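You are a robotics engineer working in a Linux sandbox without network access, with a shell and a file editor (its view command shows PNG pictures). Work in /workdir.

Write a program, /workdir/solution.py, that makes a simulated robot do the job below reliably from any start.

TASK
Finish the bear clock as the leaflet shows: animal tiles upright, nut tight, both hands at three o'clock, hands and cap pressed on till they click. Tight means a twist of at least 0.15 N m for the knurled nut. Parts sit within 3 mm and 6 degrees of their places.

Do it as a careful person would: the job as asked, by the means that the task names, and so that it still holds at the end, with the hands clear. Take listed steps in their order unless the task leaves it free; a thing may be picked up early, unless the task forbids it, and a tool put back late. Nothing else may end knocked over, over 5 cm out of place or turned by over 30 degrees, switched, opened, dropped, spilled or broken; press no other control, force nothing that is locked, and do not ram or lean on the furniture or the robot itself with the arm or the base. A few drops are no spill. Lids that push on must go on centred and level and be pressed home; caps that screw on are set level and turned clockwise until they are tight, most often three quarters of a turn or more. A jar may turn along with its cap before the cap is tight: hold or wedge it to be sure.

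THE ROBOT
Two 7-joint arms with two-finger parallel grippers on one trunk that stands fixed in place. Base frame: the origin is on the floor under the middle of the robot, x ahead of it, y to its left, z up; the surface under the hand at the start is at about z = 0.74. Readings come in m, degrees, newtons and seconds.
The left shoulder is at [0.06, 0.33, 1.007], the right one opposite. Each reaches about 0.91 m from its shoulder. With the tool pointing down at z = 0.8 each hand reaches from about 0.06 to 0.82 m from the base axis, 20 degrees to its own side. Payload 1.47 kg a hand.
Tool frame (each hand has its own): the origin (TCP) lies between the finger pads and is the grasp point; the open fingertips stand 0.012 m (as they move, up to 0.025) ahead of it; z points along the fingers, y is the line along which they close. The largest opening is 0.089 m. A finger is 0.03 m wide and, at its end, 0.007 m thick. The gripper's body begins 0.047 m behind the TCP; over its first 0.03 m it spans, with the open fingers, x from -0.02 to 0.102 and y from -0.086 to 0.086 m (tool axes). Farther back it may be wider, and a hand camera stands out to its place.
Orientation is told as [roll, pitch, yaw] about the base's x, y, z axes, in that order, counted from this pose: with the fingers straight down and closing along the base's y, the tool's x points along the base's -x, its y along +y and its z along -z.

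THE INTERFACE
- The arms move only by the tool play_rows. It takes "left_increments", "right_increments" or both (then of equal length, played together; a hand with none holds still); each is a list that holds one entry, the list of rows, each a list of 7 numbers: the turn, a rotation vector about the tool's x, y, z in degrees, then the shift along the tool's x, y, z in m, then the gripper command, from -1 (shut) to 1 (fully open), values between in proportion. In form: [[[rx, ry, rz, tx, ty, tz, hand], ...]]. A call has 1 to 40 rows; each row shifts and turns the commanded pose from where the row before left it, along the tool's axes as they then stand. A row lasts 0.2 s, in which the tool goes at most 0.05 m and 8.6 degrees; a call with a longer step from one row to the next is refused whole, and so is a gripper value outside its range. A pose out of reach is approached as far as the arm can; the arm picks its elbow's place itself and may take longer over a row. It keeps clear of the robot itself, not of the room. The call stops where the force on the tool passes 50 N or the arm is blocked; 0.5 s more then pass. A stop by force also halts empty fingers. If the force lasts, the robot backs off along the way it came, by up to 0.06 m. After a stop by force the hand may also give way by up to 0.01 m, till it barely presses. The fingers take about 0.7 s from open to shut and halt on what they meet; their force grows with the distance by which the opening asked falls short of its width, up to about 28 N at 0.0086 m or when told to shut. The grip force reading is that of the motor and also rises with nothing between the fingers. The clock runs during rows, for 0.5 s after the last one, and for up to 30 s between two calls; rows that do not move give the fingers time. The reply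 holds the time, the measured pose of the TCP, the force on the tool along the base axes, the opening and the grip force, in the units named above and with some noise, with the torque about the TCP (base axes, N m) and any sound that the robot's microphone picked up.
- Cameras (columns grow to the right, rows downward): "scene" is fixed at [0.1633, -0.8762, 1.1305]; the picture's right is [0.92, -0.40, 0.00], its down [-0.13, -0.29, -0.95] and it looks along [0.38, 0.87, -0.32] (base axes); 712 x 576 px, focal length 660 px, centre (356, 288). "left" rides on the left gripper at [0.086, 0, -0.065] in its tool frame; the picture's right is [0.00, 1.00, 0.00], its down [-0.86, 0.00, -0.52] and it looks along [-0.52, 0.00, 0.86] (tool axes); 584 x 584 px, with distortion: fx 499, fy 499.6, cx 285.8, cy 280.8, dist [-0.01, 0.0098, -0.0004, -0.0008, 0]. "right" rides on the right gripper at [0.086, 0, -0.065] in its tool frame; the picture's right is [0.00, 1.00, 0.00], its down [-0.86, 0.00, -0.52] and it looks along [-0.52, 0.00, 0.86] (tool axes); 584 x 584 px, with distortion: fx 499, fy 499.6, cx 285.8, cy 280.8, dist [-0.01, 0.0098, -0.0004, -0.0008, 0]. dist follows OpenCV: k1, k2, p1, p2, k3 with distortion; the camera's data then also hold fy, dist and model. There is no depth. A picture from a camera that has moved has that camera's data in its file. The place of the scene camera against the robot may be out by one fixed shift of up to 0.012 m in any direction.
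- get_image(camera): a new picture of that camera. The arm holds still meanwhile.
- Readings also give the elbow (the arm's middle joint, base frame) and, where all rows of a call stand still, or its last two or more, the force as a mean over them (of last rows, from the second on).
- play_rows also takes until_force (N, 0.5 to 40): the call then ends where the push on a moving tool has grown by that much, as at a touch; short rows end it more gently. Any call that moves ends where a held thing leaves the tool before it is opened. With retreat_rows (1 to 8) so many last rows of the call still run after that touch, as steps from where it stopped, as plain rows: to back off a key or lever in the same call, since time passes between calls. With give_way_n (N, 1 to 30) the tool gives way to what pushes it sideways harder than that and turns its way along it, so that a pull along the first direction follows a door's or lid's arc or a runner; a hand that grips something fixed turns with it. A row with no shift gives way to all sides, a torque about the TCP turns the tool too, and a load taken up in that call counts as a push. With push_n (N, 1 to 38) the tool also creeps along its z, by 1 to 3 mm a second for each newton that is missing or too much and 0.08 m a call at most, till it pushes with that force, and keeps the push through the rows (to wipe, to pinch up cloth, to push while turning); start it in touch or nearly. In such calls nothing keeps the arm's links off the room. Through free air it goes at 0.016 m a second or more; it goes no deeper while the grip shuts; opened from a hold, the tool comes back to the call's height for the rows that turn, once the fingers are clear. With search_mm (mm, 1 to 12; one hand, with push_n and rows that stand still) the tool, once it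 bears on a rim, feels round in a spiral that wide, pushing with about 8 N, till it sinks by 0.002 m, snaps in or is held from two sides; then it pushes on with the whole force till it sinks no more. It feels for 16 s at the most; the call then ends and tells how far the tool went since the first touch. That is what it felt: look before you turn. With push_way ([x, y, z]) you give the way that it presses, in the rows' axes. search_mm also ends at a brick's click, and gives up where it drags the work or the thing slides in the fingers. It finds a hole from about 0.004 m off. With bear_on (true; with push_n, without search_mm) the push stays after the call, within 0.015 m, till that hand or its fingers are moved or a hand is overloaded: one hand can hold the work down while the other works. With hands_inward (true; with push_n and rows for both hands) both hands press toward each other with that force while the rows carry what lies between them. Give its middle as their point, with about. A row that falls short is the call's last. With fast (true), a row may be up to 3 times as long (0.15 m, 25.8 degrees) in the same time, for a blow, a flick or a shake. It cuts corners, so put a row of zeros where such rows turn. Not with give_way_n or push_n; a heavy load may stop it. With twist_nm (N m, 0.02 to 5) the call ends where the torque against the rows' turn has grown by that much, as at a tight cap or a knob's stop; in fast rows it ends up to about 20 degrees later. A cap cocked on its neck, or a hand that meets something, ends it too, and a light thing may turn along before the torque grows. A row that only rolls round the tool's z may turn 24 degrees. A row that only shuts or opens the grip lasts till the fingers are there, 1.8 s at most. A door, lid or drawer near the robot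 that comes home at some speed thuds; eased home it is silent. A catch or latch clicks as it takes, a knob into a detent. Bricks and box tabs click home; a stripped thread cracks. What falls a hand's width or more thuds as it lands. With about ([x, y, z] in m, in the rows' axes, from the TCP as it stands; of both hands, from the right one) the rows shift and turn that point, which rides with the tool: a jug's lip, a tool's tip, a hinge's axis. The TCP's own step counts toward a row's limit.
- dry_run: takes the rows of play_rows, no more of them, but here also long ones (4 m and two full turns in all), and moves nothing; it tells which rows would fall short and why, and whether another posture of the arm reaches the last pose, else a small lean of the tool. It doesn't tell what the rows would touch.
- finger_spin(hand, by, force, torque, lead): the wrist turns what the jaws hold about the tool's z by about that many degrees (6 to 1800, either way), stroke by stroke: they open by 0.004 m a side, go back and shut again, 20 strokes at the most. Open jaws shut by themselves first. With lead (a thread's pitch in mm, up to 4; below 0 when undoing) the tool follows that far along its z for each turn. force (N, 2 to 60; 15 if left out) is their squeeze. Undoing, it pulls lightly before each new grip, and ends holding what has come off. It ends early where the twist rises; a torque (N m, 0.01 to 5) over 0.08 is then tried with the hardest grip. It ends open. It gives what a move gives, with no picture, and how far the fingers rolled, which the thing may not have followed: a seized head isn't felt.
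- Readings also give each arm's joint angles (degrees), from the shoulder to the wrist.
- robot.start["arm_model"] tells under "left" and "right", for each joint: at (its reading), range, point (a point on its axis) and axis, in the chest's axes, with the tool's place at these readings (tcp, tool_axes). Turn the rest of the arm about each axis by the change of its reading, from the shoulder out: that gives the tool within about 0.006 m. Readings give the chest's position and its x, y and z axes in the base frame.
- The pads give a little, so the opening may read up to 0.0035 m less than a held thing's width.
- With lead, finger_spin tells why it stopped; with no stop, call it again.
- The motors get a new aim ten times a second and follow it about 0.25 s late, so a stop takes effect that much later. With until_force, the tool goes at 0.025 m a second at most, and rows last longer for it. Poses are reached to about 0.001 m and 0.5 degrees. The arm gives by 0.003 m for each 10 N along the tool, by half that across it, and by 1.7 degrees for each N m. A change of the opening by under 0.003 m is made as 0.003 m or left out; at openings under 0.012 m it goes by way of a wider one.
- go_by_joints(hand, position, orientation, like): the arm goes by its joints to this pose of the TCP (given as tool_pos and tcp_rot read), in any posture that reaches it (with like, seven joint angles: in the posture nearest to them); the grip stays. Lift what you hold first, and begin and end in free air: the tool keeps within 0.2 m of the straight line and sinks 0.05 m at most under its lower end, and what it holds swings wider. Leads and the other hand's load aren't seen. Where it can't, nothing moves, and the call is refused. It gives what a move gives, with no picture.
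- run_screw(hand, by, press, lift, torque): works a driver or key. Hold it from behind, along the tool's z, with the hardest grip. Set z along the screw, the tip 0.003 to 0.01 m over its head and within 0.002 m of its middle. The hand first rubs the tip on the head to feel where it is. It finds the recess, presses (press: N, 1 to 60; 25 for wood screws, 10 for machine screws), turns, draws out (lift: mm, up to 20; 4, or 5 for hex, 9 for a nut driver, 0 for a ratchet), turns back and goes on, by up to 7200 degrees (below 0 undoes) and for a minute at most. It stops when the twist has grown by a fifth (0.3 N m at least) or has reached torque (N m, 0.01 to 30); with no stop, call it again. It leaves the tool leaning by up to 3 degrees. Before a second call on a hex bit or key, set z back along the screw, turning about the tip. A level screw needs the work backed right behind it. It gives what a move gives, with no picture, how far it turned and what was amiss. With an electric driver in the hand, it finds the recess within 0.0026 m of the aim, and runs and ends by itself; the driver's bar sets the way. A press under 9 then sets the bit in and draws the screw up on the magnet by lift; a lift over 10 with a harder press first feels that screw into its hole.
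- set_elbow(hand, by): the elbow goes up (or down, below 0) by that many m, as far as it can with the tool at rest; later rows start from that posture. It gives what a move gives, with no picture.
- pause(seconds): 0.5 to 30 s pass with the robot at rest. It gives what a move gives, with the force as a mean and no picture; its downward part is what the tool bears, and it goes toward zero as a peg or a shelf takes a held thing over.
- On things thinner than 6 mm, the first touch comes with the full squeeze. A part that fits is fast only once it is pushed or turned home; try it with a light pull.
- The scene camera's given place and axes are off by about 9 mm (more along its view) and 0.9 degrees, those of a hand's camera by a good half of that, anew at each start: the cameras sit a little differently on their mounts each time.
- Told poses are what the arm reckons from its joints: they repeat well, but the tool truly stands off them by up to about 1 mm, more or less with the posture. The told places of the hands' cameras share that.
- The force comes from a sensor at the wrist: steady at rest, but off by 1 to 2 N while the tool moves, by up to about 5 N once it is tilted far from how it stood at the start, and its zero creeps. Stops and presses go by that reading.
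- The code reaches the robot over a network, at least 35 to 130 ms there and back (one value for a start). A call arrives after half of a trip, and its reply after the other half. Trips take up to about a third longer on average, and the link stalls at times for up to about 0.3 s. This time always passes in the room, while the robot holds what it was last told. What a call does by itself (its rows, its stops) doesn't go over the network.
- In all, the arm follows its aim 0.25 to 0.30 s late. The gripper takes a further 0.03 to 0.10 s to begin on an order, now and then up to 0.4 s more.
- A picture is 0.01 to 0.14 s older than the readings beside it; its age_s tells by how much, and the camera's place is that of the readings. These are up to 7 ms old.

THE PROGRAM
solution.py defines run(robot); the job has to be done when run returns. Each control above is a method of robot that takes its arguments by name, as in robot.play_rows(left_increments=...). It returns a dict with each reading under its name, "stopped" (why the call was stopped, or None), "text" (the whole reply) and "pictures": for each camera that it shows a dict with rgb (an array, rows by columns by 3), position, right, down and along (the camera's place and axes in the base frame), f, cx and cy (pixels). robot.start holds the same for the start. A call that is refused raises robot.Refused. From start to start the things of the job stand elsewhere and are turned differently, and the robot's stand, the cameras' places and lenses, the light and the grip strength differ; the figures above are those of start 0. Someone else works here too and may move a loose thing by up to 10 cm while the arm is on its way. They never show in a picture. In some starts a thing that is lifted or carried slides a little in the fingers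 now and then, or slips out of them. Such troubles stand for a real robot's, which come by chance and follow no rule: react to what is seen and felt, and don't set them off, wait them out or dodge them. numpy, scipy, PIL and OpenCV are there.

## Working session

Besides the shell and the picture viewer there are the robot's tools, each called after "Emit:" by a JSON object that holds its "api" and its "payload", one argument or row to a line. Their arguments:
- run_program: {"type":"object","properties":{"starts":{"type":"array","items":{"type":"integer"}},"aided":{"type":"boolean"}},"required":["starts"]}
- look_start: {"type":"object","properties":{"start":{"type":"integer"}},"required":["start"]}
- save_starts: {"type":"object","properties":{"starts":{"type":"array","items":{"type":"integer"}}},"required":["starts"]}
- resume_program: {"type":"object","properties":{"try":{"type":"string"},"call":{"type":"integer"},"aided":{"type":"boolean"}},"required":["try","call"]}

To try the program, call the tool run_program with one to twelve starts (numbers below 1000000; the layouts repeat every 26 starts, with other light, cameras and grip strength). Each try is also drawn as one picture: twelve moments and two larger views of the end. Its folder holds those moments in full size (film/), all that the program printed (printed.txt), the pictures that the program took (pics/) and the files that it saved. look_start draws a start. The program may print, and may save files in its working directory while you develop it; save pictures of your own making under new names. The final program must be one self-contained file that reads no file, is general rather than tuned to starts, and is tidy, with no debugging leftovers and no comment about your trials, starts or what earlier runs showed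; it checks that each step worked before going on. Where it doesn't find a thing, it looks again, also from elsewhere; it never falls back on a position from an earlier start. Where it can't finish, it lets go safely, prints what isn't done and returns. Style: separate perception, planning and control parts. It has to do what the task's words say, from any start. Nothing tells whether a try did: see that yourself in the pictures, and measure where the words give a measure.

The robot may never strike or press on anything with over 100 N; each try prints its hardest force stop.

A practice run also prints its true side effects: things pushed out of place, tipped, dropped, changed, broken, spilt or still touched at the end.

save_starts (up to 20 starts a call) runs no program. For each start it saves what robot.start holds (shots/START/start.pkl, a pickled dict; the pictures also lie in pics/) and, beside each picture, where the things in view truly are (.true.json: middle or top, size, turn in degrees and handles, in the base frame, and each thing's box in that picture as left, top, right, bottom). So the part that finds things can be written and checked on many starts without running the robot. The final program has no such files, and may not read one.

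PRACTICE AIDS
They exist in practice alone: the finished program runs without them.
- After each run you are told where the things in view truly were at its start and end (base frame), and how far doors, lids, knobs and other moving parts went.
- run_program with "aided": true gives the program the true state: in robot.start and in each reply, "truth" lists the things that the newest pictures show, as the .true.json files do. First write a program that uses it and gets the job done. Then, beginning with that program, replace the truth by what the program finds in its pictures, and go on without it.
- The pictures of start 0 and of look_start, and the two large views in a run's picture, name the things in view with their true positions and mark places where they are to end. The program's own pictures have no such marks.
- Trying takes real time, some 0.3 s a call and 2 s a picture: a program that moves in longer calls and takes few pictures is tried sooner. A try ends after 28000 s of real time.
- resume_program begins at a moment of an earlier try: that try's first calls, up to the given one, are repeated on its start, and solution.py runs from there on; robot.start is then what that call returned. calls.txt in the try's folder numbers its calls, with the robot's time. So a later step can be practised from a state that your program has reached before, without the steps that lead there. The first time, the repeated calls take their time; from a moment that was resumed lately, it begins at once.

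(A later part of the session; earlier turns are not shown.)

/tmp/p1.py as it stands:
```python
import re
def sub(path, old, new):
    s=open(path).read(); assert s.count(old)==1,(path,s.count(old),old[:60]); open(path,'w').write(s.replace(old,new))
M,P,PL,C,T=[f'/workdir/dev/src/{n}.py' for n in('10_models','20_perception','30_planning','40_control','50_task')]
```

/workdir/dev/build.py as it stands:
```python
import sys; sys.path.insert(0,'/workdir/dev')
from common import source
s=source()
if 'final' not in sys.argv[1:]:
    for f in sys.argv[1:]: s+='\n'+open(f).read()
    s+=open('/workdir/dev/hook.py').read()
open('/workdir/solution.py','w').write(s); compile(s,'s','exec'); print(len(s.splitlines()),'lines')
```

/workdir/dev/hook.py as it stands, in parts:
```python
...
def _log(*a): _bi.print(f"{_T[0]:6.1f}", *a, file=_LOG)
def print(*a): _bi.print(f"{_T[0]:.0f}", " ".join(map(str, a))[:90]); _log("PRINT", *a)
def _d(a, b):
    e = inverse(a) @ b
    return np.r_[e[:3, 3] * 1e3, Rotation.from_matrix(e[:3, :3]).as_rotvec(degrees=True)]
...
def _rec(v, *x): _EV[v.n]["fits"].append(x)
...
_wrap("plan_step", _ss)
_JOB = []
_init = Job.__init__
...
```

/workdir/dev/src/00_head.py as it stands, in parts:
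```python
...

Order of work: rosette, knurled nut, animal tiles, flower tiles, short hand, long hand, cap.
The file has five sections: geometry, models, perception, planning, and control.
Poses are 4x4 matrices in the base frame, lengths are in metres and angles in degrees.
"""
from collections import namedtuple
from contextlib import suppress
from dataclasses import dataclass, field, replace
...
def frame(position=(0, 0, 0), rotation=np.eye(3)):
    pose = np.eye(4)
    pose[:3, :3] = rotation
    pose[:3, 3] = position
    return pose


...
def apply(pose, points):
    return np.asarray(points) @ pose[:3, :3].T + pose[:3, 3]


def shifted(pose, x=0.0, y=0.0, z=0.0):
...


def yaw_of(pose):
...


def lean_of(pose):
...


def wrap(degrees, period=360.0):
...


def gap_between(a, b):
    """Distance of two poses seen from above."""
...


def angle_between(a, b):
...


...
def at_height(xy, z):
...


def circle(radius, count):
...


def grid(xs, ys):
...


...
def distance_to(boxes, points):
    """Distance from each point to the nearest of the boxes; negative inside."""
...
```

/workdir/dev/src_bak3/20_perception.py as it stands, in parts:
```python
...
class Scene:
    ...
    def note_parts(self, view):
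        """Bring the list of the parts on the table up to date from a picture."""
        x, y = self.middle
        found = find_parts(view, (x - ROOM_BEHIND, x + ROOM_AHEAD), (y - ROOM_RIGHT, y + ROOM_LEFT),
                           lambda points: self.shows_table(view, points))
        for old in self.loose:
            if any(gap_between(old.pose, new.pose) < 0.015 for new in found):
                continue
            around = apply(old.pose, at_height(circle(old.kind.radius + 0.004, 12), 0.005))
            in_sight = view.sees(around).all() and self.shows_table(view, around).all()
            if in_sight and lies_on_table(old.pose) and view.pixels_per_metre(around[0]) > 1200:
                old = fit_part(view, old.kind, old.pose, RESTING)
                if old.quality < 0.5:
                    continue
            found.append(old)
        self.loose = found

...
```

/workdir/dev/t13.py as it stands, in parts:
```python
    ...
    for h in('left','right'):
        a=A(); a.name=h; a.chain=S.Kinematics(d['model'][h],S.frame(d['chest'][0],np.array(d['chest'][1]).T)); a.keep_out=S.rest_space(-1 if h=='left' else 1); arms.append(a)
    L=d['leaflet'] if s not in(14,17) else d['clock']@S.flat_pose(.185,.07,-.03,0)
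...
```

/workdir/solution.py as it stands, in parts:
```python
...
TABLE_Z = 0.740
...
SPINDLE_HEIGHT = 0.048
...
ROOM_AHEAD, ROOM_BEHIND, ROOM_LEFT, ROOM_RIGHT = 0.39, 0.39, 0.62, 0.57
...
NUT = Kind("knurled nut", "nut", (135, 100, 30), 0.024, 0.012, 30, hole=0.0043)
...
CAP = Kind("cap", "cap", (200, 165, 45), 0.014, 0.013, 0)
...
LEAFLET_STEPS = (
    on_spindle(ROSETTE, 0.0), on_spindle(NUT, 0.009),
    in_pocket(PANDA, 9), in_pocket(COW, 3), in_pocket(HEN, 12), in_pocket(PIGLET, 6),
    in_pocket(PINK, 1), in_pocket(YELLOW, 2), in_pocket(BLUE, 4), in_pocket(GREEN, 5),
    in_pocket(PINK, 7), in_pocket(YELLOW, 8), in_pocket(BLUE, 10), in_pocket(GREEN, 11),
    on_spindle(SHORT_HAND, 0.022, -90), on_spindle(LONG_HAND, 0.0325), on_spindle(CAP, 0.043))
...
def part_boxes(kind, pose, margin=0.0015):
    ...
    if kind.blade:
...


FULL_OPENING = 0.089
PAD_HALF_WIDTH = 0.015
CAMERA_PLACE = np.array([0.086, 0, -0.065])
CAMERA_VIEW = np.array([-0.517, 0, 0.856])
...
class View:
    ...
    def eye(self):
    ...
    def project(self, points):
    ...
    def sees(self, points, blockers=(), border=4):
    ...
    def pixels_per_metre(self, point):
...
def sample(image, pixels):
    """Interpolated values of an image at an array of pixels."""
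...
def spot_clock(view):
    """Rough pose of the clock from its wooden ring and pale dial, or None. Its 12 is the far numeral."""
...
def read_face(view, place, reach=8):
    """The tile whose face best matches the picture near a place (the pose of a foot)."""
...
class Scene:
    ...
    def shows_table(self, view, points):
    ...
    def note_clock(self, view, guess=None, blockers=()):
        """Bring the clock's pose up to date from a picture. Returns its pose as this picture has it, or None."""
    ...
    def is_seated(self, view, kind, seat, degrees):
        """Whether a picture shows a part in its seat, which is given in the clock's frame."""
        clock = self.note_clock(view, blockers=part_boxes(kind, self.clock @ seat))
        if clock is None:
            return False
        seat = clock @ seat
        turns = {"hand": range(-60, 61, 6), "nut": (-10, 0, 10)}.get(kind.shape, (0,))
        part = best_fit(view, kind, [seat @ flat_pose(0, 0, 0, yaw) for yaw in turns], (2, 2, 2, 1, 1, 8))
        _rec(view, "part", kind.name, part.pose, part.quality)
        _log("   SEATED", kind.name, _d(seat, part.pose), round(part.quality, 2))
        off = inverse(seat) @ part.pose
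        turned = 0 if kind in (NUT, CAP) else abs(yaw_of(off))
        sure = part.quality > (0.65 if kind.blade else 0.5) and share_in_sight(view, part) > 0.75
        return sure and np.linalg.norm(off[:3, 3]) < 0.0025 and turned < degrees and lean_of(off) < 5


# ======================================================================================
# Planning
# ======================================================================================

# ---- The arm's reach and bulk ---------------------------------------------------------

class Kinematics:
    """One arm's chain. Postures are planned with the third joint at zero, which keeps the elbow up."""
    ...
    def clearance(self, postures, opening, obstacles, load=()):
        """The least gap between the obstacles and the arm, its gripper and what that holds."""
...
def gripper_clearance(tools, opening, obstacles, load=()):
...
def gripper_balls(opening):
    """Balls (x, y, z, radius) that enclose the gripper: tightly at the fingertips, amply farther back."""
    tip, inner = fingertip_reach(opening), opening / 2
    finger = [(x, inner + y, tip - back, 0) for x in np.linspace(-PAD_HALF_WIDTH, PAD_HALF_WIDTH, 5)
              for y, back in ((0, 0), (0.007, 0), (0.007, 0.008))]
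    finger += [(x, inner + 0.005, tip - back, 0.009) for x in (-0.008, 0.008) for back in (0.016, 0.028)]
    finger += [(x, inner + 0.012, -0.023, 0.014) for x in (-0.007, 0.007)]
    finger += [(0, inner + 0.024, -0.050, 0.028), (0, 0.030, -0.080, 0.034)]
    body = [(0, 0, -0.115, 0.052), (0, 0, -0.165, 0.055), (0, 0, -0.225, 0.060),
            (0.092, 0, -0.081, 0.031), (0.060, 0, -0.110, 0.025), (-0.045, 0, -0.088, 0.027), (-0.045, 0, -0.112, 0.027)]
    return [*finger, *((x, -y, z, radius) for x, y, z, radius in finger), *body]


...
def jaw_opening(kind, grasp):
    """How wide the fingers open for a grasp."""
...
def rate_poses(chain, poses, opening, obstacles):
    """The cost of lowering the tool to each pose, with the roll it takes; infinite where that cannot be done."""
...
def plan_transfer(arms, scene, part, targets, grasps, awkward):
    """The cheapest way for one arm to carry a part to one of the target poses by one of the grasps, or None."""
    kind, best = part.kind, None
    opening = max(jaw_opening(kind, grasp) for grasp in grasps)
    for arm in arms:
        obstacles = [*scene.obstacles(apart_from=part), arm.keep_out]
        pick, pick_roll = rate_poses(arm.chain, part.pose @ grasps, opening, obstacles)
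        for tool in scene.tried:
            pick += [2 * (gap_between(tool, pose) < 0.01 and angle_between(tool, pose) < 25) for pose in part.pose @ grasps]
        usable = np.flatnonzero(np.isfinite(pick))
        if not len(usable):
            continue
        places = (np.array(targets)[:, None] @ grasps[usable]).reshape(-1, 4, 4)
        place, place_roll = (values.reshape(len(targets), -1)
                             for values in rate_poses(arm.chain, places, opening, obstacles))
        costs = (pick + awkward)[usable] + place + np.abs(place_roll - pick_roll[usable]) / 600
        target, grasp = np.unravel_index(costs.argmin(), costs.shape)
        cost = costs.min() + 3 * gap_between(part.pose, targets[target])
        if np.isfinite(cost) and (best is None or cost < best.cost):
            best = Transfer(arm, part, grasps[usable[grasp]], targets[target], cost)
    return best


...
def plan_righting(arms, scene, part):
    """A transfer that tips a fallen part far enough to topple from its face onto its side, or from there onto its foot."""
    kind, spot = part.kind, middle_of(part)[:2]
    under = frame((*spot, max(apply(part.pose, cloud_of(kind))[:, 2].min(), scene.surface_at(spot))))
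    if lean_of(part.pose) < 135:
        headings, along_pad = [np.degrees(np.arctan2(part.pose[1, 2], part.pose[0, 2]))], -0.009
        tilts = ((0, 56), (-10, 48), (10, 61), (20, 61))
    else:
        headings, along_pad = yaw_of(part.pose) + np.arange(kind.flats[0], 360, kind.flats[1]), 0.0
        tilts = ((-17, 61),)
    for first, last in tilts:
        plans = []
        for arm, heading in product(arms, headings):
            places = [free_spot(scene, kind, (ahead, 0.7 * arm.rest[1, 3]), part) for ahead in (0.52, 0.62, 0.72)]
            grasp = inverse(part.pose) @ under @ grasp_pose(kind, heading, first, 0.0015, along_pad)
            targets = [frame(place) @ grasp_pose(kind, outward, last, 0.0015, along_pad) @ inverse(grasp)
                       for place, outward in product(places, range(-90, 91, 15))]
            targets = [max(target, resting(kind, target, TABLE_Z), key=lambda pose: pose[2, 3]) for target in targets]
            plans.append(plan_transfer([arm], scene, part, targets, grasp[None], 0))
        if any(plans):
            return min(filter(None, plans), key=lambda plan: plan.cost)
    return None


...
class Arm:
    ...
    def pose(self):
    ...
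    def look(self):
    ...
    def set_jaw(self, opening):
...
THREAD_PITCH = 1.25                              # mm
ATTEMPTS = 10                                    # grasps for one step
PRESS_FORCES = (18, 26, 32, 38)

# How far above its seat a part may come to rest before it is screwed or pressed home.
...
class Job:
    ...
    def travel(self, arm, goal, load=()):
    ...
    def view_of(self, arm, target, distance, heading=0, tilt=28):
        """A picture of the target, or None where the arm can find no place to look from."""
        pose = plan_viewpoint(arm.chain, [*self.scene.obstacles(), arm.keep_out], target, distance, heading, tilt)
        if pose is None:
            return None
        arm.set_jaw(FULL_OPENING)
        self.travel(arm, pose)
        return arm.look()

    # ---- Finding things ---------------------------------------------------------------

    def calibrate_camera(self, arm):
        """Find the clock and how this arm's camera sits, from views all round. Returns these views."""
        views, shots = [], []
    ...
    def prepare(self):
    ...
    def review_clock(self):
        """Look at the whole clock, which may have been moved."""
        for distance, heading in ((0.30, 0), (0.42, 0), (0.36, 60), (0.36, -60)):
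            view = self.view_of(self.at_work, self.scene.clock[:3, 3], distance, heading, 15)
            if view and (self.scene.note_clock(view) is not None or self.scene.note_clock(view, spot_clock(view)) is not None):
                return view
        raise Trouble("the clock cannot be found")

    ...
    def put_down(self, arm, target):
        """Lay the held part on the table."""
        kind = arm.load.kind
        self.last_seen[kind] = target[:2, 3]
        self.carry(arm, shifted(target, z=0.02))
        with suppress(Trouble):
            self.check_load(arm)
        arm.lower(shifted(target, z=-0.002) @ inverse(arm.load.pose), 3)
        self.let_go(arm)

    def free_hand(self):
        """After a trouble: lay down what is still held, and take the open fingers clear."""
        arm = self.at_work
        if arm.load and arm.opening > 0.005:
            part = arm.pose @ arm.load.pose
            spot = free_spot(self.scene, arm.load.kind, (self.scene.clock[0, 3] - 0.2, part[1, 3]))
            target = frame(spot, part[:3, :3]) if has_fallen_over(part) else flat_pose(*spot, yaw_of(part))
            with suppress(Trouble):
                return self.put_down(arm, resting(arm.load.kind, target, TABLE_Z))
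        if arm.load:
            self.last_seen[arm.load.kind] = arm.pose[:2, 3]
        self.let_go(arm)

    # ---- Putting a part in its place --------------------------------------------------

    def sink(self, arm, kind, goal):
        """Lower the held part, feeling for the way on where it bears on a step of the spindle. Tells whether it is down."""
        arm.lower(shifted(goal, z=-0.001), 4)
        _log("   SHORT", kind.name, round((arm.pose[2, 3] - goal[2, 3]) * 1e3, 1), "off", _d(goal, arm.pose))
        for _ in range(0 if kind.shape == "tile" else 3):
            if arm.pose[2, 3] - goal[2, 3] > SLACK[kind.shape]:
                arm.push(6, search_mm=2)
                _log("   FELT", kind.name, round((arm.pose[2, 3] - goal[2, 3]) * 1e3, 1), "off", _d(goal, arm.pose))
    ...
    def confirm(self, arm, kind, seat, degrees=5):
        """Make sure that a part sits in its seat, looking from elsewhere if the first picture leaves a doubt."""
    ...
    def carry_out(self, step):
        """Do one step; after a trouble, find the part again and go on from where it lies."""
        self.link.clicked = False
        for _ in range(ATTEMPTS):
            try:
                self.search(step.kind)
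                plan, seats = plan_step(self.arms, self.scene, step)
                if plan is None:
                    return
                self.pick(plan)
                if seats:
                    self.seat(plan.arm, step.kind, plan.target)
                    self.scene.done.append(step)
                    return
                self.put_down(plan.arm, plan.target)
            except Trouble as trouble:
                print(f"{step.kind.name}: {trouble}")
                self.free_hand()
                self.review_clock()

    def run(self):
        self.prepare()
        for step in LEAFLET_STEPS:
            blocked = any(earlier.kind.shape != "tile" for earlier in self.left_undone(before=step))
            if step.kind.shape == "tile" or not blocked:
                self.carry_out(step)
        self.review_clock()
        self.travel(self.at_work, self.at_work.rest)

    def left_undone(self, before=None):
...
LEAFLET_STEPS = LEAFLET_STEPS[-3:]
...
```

```bash
cd /workdir; cat > /tmp/e3.py <<'EOF'
exec(open('/tmp/p1.py').read())
H='/workdir/dev/src/00_head.py'
sub(H,'''Order of work: rosette, knurled nut, animal tiles, flower tiles, short hand, long hand, cap.
The file has five sections: geometry, models, perception, planning, and control.
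''','''Order of work: rosette, knurled nut, animal tiles, flower tiles, short hand, long hand, cap.
The hand cameras are calibrated on the clock's dial. Each part is looked at before it is grasped, in the fingers, and
in its place; after a trouble it is laid down or found again, and the step starts anew.

The file has five sections: geometry, models, perception, planning, and control.
''')
sub(P,'''        return sure and np.linalg.norm(off[:3, 3]) < 0.0025 and turned < degrees and lean_of(off) < 5
''','''        return sure and np.linalg.norm(off[:3, 3]) < 0.0025 and turned < degrees and lean_of(off) < 5

    def shows_face(self, view, step):
        """Whether a picture of the whole clock shows a step's tile upright in its pocket."""
        seat = self.clock @ step.seat
        face = read_face(view, seat)
        turned = abs(wrap(yaw_of(face.pose) - yaw_of(seat), step.kind.symmetry))
        return face.kind is step.kind and face.quality > 0.6 and gap_between(face.pose, seat) < 0.004 and turned < 15
''')
sub(T,'''        if pose is None:
            return None
        arm.set_jaw(FULL_OPENING)
        self.travel(arm, pose)
        return arm.look()
''','''        if pose is None:
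            return None
        try:
            arm.set_jaw(FULL_OPENING)
            self.travel(arm, pose)
        except Trouble as trouble:
            print(f"A view is left out: {trouble}")
            return None
        return arm.look()
''')
sub(T,'''        """A picture of the target, or None where the arm can find no place to look from."""''','''        """A picture of the target, or None where the arm cannot get to a place to look from."""''')
sub(T,'''            if view and (self.scene.note_clock(view) is not None or self.scene.note_clock(view, spot_clock(view)) is not None):
                return view
''','''            if view and any(self.scene.note_clock(view, guess) is not None for guess in (None, spot_clock(view))):
                return view
''')
sub(T,'''                self.free_hand()
                self.review_clock()

    def run(self):
        self.prepare()
        for step in LEAFLET_STEPS:
            blocked = any(earlier.kind.shape != "tile" for earlier in self.left_undone(before=step))
            if step.kind.shape == "tile" or not blocked:
                self.carry_out(step)
        self.review_clock()
        self.travel(self.at_work, self.at_work.rest)
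''','''                with suppress(Trouble):
                    self.free_hand()
                self.review_clock()

    def check_tiles(self):
        """A last look at the whole clock. A tile that has left its pocket counts as not done."""
        view = self.review_clock()
        for step in [step for step in self.scene.done if step.kind.shape == "tile"]:
            try:
                if not self.scene.shows_face(view, step):
                    self.confirm(self.at_work, step.kind, step.seat)
            except Trouble as trouble:
                print(f"{step.kind.name}: {trouble}")
                self.scene.done = [other for other in self.scene.done if other is not step]

    def run(self):
        self.prepare()
        for _ in range(ROUNDS):
            for step in self.left_undone():
                spindle_waits = any(earlier.kind.shape != "tile" for earlier in self.left_undone(before=step))
                if step.kind.shape == "tile" or not spindle_waits:
                    self.carry_out(step)
            self.check_tiles()
            if not self.left_undone():
                break
        self.travel(self.at_work, self.at_work.rest)
''')
sub(T,'''ATTEMPTS = 10                                    # grasps for one step
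''','''ATTEMPTS = 10                                    # grasps for one step
ROUNDS = 2                                       # times through the steps that are left
''')
s=open('/workdir/dev/hook.py').read()
s=s.replace('_JOB = []','''_bf = best_fit
_LAST = []
def best_fit(*a, **k):
    r = _bf(*a, **k); _LAST[:] = [r]; return r
_is = Scene.is_seated
def _iss(self, v, kind, seat, degrees):
    _LAST.clear(); r = _is(self, v, kind, seat, degrees)
    if _LAST:
        _rec(v, "part", kind.name, _LAST[0].pose, _LAST[0].quality)
        _log("   SEATED", r, kind.name, _d(self.clock @ seat, _LAST[0].pose), round(_LAST[0].quality, 2))
    return r
Scene.is_seated = _iss
_sk = Job.sink
def _snk(self, arm, kind, goal):
    r = _sk(self, arm, kind, goal); _log("   SUNK", r, kind.name, _d(goal, arm.pose)); return r
Job.sink = _snk
_JOB = []''')
open('/workdir/dev/hook.py','w').write(s)
EOF
python /tmp/e3.py; python dev/build.py final; awk 'length>120{print FILENAME":"FNR": "length}' solution.py | wc -l;  awk 'length>120{print FNR": "length": "$0}' solution.py; python dev/lint.py
```

```text
1912 lines
20
141: 123:         nearest = np.minimum(nearest, np.hypot(np.maximum(flat, 0), np.maximum(z, 0)) + np.minimum(np.maximum(flat, z), 0))
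428: 122:     for half, thick, front, back in ((0.015, 0.007, 0, 0.042), (0.010, 0.014, 0.008, 0.045), (0.014, 0.045, 0.040, 0.08)):
880: 123:     inner, outer = (sample(mask, view.project(places[:, None] + at_height(circle(radii * 8, 16), kind.height / 2))).mean(1)
979: 125:         return sum(step.kind is kind for step in LEAFLET_STEPS) - sum(known.kind is kind for known in self.done + self.loose)
983: 128:         return kind.shape != "tile" and gap_between(pose, self.clock) < 0.004 and pose[2, 3] < self.clock[2, 3] + SPINDLE_HEIGHT
1022: 124:             if view.sees(around).all() and self.shows_table(view, around).all() and view.pixels_per_metre(around[0]) > 1200:
1037: 124:         alike = [box for other, pose in known if other is kind or other.colour == kind.colour or pose[2, 3] < TABLE_Z + 0.01
1050: 127:         """A sighting of a missing part that calls for a closer look, or None. Nut and cap look much alike however they lie."""
1145: 124:             step = np.linalg.solve(slopes @ slopes.transpose(0, 2, 1) + 1e-4 * np.eye(6), slopes @ error[..., None])[..., 0]
1162: 125:         return np.minimum(gripper_clearance(tools, opening, obstacles, load), distance_to(obstacles, forearm).min(1) - 0.075)
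1173: 122:     points = [np.stack(np.meshgrid(*(np.linspace(a, b, 2 + int((b - a) / 0.015)) for a, b in zip(box.low, box.high))), -1)
1187: 121:             (0.092, 0, -0.081, 0.031), (0.060, 0, -0.110, 0.025), (-0.045, 0, -0.088, 0.027), (-0.045, 0, -0.112, 0.027)]
1228: 123:             if reached.all() and chain.clearance(np.concatenate([ends, *steps]), opening, obstacles, load).min() >= margin:
1251: 122:     first, last = (shifted(end, z=max(0, pose[2, 3] - end[2, 3])) for end, pose in ((start, poses[0]), (goal, poses[-1])))
1277: 123: GRIP_HEIGHT = {"tile": 0.0058, "rosette": 0.0025, "nut": 0.003, "hand": 0.0038, "cap": 0.003}    # fingertips over the foot
1345: 124:             pick += [2 * (gap_between(tool, pose) < 0.01 and angle_between(tool, pose) < 25) for pose in part.pose @ grasps]
1372: 123:     spots = at_height(grid(np.arange(x - ROOM_BEHIND + 0.07, x + 0.1, 0.01), np.arange(y - 0.35, y + 0.35, 0.01)), TABLE_Z)
1398: 123:     """A transfer that tips a fallen part far enough to topple from its face onto its side, or from there onto its foot."""
1476: 124:         self.chain = Kinematics(start["arm_model"][name], frame(start["chest position"], np.transpose(start["chest axes"])))
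1765: 124:         """Lower the held part, feeling for the way on where it bears on a step of the spindle. Tells whether it is down."""
unused local knurl in fallen_nut_contour
unused local centre in spot_clock
unused local square in clock_contour
unused local mount in misfit
unused local clock in misfit
unused local kind in best_fit
unused local spread in best_fit
unused local options in best_fit
unused local lie in ways_to_lie
unused local apart_from in obstacles
unused local suspect in note_stray
unused local tip in gripper_balls
unused local opening in rate_poses
unused local obstacles in rate_poses
unused local above in rate_poses
unused local tool in plan_transfer
unused local last in plan_righting
unused local grip in play
unused local arm in inspect
unused globals ['run']
long lines [983, 1050]
```

```bash
cd /workdir; cat > /tmp/e4.py <<'EOF'
exec(open('/tmp/p1.py').read())
H='/workdir/dev/src/00_head.py'
sub(H,'''        nearest = np.minimum(nearest, np.hypot(np.maximum(flat, 0), np.maximum(z, 0)) + np.minimum(np.maximum(flat, z), 0))
''','''        solid = np.hypot(np.maximum(flat, 0), np.maximum(z, 0)) + np.minimum(np.maximum(flat, z), 0)
        nearest = np.minimum(nearest, solid)
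''')
sub(M,'''    for half, thick, front, back in ((0.015, 0.007, 0, 0.042), (0.010, 0.014, 0.008, 0.045), (0.014, 0.045, 0.040, 0.08)):
''','''    for half, thick, front, back in FINGER_SECTIONS:
''')
sub(M,'''CAMERA_PLACE = np.array''','''FINGER_SECTIONS = (                              # half width, thickness, and from where to where behind the tip
    (0.015, 0.007, 0, 0.042), (0.010, 0.014, 0.008, 0.045), (0.014, 0.045, 0.040, 0.08))
CAMERA_PLACE = np.array''')
sub(P,'''    inner, outer = (sample(mask, view.project(places[:, None] + at_height(circle(radii * 8, 16), kind.height / 2))).mean(1)
                    for radii in ((0.002, 0.006), (kind.radius + 0.008, kind.radius + 0.012)))
''','''    def share(*radii):
        return sample(mask, view.project(places[:, None] + at_height(circle(radii * 8, 16), kind.height / 2))).mean(1)

    inner, outer = share(0.002, 0.006), share(kind.radius + 0.008, kind.radius + 0.012)
''')
sub(P,'''        return sum(step.kind is kind for step in LEAFLET_STEPS) - sum(known.kind is kind for known in self.done + self.loose)
''','''        needed = sum(step.kind is kind for step in LEAFLET_STEPS)
        return needed - sum(known.kind is kind for known in self.done + self.loose)
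''')
sub(P,'''        return kind.shape != "tile" and gap_between(pose, self.clock) < 0.004 and pose[2, 3] < self.clock[2, 3] + SPINDLE_HEIGHT
''','''        below_tip = pose[2, 3] < self.clock[2, 3] + SPINDLE_HEIGHT
        return kind.shape != "tile" and below_tip and gap_between(pose, self.clock) < 0.004
''')
sub(P,'''            if view.sees(around).all() and self.shows_table(view, around).all() and view.pixels_per_metre(around[0]) > 1200:
''','''            in_sight = view.sees(around).all() and self.shows_table(view, around).all()
            if in_sight and view.pixels_per_metre(around[0]) > 1200:
''')
sub(P,'''        alike = [box for other, pose in known if other is kind or other.colour == kind.colour or pose[2, 3] < TABLE_Z + 0.01
''','''        alike = [box for other, pose in known if other.colour == kind.colour or pose[2, 3] < TABLE_Z + 0.01
''')
sub(P,'''        """A sighting of a missing part that calls for a closer look, or None. Nut and cap look much alike however they lie."""
        if kind in (NUT, CAP):
''','''        """A sighting of a missing part that calls for a closer look, or None."""
        if kind in (NUT, CAP):                                           # one view cannot tell whether these stand
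''')
sub(PL,'''            step = np.linalg.solve(slopes @ slopes.transpose(0, 2, 1) + 1e-4 * np.eye(6), slopes @ error[..., None])[..., 0]
''','''            damped = slopes @ slopes.transpose(0, 2, 1) + 1e-4 * np.eye(6)
            step = np.linalg.solve(damped, slopes @ error[..., None])[..., 0]
''')
sub(PL,'''        return np.minimum(gripper_clearance(tools, opening, obstacles, load), distance_to(obstacles, forearm).min(1) - 0.075)
''','''        forearm_gap = distance_to(obstacles, forearm).min(1) - 0.075
        return np.minimum(gripper_clearance(tools, opening, obstacles, load), forearm_gap)
''')
sub(PL,'''    points = [np.stack(np.meshgrid(*(np.linspace(a, b, 2 + int((b - a) / 0.015)) for a, b in zip(box.low, box.high))), -1)
              for box in part_boxes(kind, np.eye(4), 0)]
    return apply(held, np.concatenate([block.reshape(-1, 3) for block in points]))
''','''    points = []
    for box in part_boxes(kind, np.eye(4), 0):
        points += product(*(np.linspace(a, b, 2 + int((b - a) / 0.015)) for a, b in zip(box.low, box.high)))
    return apply(held, points)
''')
sub(PL,'''    body = [(0, 0, -0.115, 0.052), (0, 0, -0.165, 0.055), (0, 0, -0.225, 0.060),
            (0.092, 0, -0.081, 0.031), (0.060, 0, -0.110, 0.025), (-0.045, 0, -0.088, 0.027), (-0.045, 0, -0.112, 0.027)]
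''','''    body = [(0, 0, -0.115, 0.052), (0, 0, -0.165, 0.055), (0, 0, -0.225, 0.060), (0.092, 0, -0.081, 0.031),
            (0.060, 0, -0.110, 0.025), (-0.045, 0, -0.088, 0.027), (-0.045, 0, -0.112, 0.027)]
''')
sub(PL,'''            if reached.all() and chain.clearance(np.concatenate([ends, *steps]), opening, obstacles, load).min() >= margin:
''','''            swept = np.concatenate([ends, *steps])
            if reached.all() and chain.clearance(swept, opening, obstacles, load).min() >= margin:
''')
sub(PL,'''    first, last = (shifted(end, z=max(0, pose[2, 3] - end[2, 3])) for end, pose in ((start, poses[0]), (goal, poses[-1])))
''','''    first = shifted(start, z=max(0, poses[0, 2, 3] - start[2, 3]))
    last = shifted(goal, z=max(0, poses[-1, 2, 3] - goal[2, 3]))
''')
sub(PL,'''GRIP_HEIGHT = {"tile": 0.0058, "rosette": 0.0025, "nut": 0.003, "hand": 0.0038, "cap": 0.003}    # fingertips over the foot
''','''GRIP_HEIGHT = {                                  # of the fingertips over a part's foot
    "tile": 0.0058, "rosette": 0.0025, "nut": 0.003, "hand": 0.0038, "cap": 0.003}
''')
sub(PL,'''        pick, pick_roll = rate_poses(arm.chain, part.pose @ grasps, opening, obstacles)
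        for tool in scene.tried:
            pick += [2 * (gap_between(tool, pose) < 0.01 and angle_between(tool, pose) < 25) for pose in part.pose @ grasps]
''','''        pick, pick_roll = rate_poses(arm.chain, tools, opening, obstacles)
        for tried in scene.tried:
            pick += [2 * (gap_between(tried, tool) < 0.01 and angle_between(tried, tool) < 25) for tool in tools]
''')
sub(PL,'''    plans = []
    opening = max(jaw_opening(part.kind, grasp) for grasp in grasps)
''','''    plans, tools = [], part.pose @ grasps
    opening = max(jaw_opening(part.kind, grasp) for grasp in grasps)
''')
sub(PL,'''    spots = at_height(grid(np.arange(x - ROOM_BEHIND + 0.07, x + 0.1, 0.01), np.arange(y - 0.35, y + 0.35, 0.01)), TABLE_Z)
    spots = spots.reshape(-1, 3)
''','''    spots = grid(np.arange(x - ROOM_BEHIND + 0.07, x + 0.1, 0.01), np.arange(y - 0.35, y + 0.35, 0.01))
    spots = at_height(spots, TABLE_Z).reshape(-1, 3)
''')
sub(PL,'''    """A transfer that tips a fallen part far enough to topple from its face onto its side, or from there onto its foot."""''',
'''    """A transfer that tips a fallen part so far that it topples from face to side, or from its side onto its foot."""''')
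sub(C,'''        self.chain = Kinematics(start["arm_model"][name], frame(start["chest position"], np.transpose(start["chest axes"])))
''','''        chest = frame(start["chest position"], np.transpose(start["chest axes"]))
        self.chain = Kinematics(start["arm_model"][name], chest)
''')
sub(T,'''        """Lower the held part, feeling for the way on where it bears on a step of the spindle. Tells whether it is down."""''',
'''        """Lower the held part, feeling its way where it bears on a step of the spindle. Tells whether it is down."""''')
EOF
python /tmp/e4.py; python dev/build.py final; awk 'length>120{print FNR": "length": "$0}' solution.py; python dev/lint.py | grep -v "unused local"; python -m pyflakes solution.py 2>&1 | head; grep -n "_log\|_rec\|_d(" solution.py; OMP_NUM_THREADS=1 timeout 550 python dev/t13.py 2>&1 | tail -8 | cut -c1-220
```

```text
1927 lines
unused globals ['run']
long lines []
python3.13: No module named pyflakes
    direct = cheapest(plan_seating(arms, scene, part, step) for part in parts)
                      ~~~~~~~~~~~~^^^^^^^^^^^^^^^^^^^^^^^^^
  File "/tmp/sol_dev.py", line 1380, in plan_seating
    return plan_transfer(arms, scene, part, targets, *grasp_choices(kind, tilts, GRIP_HEIGHT[kind.shape]))
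  File "/tmp/sol_dev.py", line 1370, in plan_transfer
    way_there = plan_route(arm.chain, arm.rest, shifted(part.pose @ grasp, z=HOVER), opening, obstacles)
                                      ^^^^^^^^
AttributeError: 'A' object has no attribute 'rest'
```

```bash
cd /workdir; grep -n "keep_out" dev/t13.py | cut -c1-300; sed -i "s/a.keep_out=S.rest_space(-1 if h=='left' else 1)/a.keep_out=S.rest_space(-1 if h=='left' else 1); a.rest=S.rest_pose(1 if h=='left' else -1)/" dev/t13.py; OMP_NUM_THREADS=1 timeout 550 python dev/t13.py 2>&1 | tail -28 | cut -c1-170
```

```text
10:        a=A(); a.name=h; a.chain=S.Kinematics(d['model'][h],S.frame(d['chest'][0],np.array(d['chest'][1]).T)); a.keep_out=S.rest_space(-1 if h=='left' else 1); arms.append(a)
0 4s rose:l10 knur:l0 pand:l0 cow :r10 hen :l20 pigl:r0 pink:r10 yell:r0 blue:r0 gree:l0 pink:r0 yell:l0 blue:l0 gree:l10 shor:r0 long:r0 cap:l20(2.9)>l0
1 2s rose:l0 pand:l0 cow :l0 hen :l0 pigl:l0 pink:l0 yell:l0 blue:r0 gree:r0 pink:r0 yell:l0 blue:l0 gree:l0 shor:r0 long:r0 cap:l0
2 6s rose:l0 knur:l0 pand:l0 cow :l0 hen :l10 pigl:r0 pink:l10 yell:r0 blue:r0 gree:r0 pink:r0 yell:l0 blue:l0 gree:l10 shor:r0 long:r10(3.2)>l0 cap:l20(2.8)>l0
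3 2s rose:l0 knur:l0 pand:l0 cow :r0 hen :r10 pigl:r0 pink:r0 yell:r0 blue:r0 gree:r20 pink:r0 yell:l0 blue:l0 gree:l10 shor:r0 long:r0 cap:l0
4 4s rose:l20 knur:l0 pand:l0 cow :l0 hen :l20 pigl:r0 pink:l20 yell:r20 blue:l0 gree:l0 pink:l0 yell:l0 blue:r27(3.4)>l0 gree:l27 shor:l0 long:r0(2.7)>l0 cap:l0
5 7s rose:l0 knur:l0 pand:l20 cow :r0 hen :r0>l20 pigl:r10 pink:r27 yell:r10 blue:r0 gree:r0 pink:l0 yell:l0 blue:l0 gree:l10 shor:r0(3.1)>l0 long:r33(4.7)>l0
6 5s rose:l0 knur:l0 pand:l10 cow :r0 hen :l20 pigl:r0 pink:l20 yell:l20 blue:l0 gree:l20 pink:l0 yell:l0 blue:l42(3.5) gree:l10 shor:r0(2.8)>l0 long:r0(2.7)>l0
7 4s rose:l10 knur:l0 pand:l0 cow :r0 hen :r0>r20 pigl:r0 pink:r10 yell:r10 blue:r0 gree:r0 pink:l0 yell:l0 blue:l27 gree:l20 shor:r0 long:r0 cap:l0>r0
8 7s rose:l0 knur:l10>l0 pand:l0 cow :l20 hen :r0(2.9)>l27 pigl:r0 pink:l27 yell:r20 blue:r10 gree:l0 pink:r42(6.1)>l0 yell:l0 blue:l10 gree:l20 shor:r0(3.1)>l0 long:r0(2
9 2s rose:l0 knur:l0 pand:l0 cow :r0 hen :r10 pigl:r0 pink:r0 yell:r0 blue:r0 gree:r0 pink:r0 yell:l10 blue:l0 gree:r10 shor:r0 long:r0 cap:l0
10 8s rose:l0 knur:l0 pand:l33(4.2)>l0 cow :l0 hen :l20 pigl:r0 pink:l10 yell:r10 blue:r0 gree:r10 pink:l0 yell:l0 blue:l10 gree:l10 shor:r0(2.6)>l0 long:r0(2.9)>l0 cap:l
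11 5s rose:l0 knur:l0 pand:l0 cow :l0 hen :r10 pigl:l0 pink:r0 yell:r0 blue:l0 gree:r0 pink:l0 yell:l0 blue:l0 gree:l0 shor:r0 long:r0 cap:l0
12 5s rose:l38(2.6) knur:l0 pand:l0 cow :l0 hen :l10 pigl:r0 pink:l10 yell:r0 blue:r0 gree:r0 pink:r0 yell:l0 blue:l0 gree:l0 shor:r0 long:r0
13 3s rose:r10 knur:l0>r0 pand:l0 cow :r0 hen :r20 pigl:r0 pink:r20 yell:r10 blue:r20 gree:r0 pink:r0 yell:r0 blue:r10 gree:l33 shor:r0 long:r0 cap:l20>r0
14 4s rose:l0 knur:l0 pand:l0 cow :r0 hen :r0 pigl:r0 pink:r0 yell:r0 blue:l0 gree:l20 pink:l0 yell:l0 blue:r10 gree:l10 shor:r0 long:r0 cap:l0
15 5s rose:l10 knur:l0 pand:l0 cow :r0 hen :l10 pigl:r10(2.8) pink:r10 yell:r0 blue:r0 gree:l0 pink:l10 yell:l0 blue:l0 gree:l0 shor:r0 long:r0 cap:l0
16 4s rose:l0 knur:l0 pand:l0 cow :l0 hen :l0 pigl:r0 pink:l10 yell:r0 blue:r0 gree:l0 pink:r20 yell:l0 blue:l0 gree:l0 shor:r0 long:r0 cap:l10(2.6)>r0
17 5s rose:l10 knur:l0 pand:l0 cow :r0 hen :r10 pigl:r0 pink:r0 yell:r10 blue:l0 gree:r0 pink:r0 yell:l0 blue:r38 gree:l10 shor:r0 long:r0 cap:l0
18 6s rose:l10 knur:l0 pand:l10>r0 cow :r0 hen :r10 pigl:r0 pink:r10 yell:r0 blue:r10 gree:l0 pink:l0 yell:l0 blue:l0 gree:l20 shor:r0 long:r0 cap:l0
19 5s rose:r0 knur:l0>r0 pand:l0 cow :r10 hen :r0(2.8)>r20 pigl:r0 pink:r10 yell:r0 blue:r0 gree:r10 pink:r0 yell:r20 blue:l10 gree:l52(7.7)>r20 shor:r0 long:r0 cap:l10>r
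20 3s rose:l0 knur:l0 pand:l0 cow :r0 hen :r10 pigl:r0 pink:r0 yell:r0 blue:r0 gree:l0 pink:l0 yell:l0 blue:l27 gree:r10(3.2) shor:r0 long:r0 cap:l0
21 3s rose:l20 knur:l0 pand:l0 cow :r0 hen :r27 pigl:r0 pink:r10 yell:r0 blue:r0 gree:r10 pink:l0 yell:l0 blue:l0 gree:l10 shor:r0 long:r0
22 14s rose:l10 knur:l0 pand:l10 cow :r0 hen :r27(3.4) pigl:r0 pink:r20 yell:r10 blue:r10 gree:l0 pink:l0 yell:l0 blue:l10 gree:l20 shor:r0(3.0)>l0 long:r0(3.1)>l0
23 3s rose:l10 knur:l20(2.8)>r0 pand:l0 cow :r0 hen :r20 pigl:r0 pink:r20 yell:r10 blue:r0 gree:r0 pink:l20 yell:l0 blue:l10 gree:l27 shor:r0 long:r0 cap:l27(2.9)>r0
24 5s rose:l0 knur:l0 pand:l0 cow :r0 hen :r0 pigl:r0 pink:r0 yell:r0 blue:r0 gree:r0 pink:l0 yell:r0 blue:l0 gree:l10 shor:r0 long:r0 cap:l0
25 6s rose:l10 knur:l0 pand:l10 cow :r10 hen :r0>l27 pigl:r0 pink:r20 yell:r10 blue:r0 gree:r0 pink:l0 yell:l0 blue:l27 gree:l20 shor:r0 long:r0(3.2)>l0 cap:l0
```

```bash
cd /workdir; python dev/build.py; cp -r dev/src dev/src_bak6
```

```text
2031 lines
```

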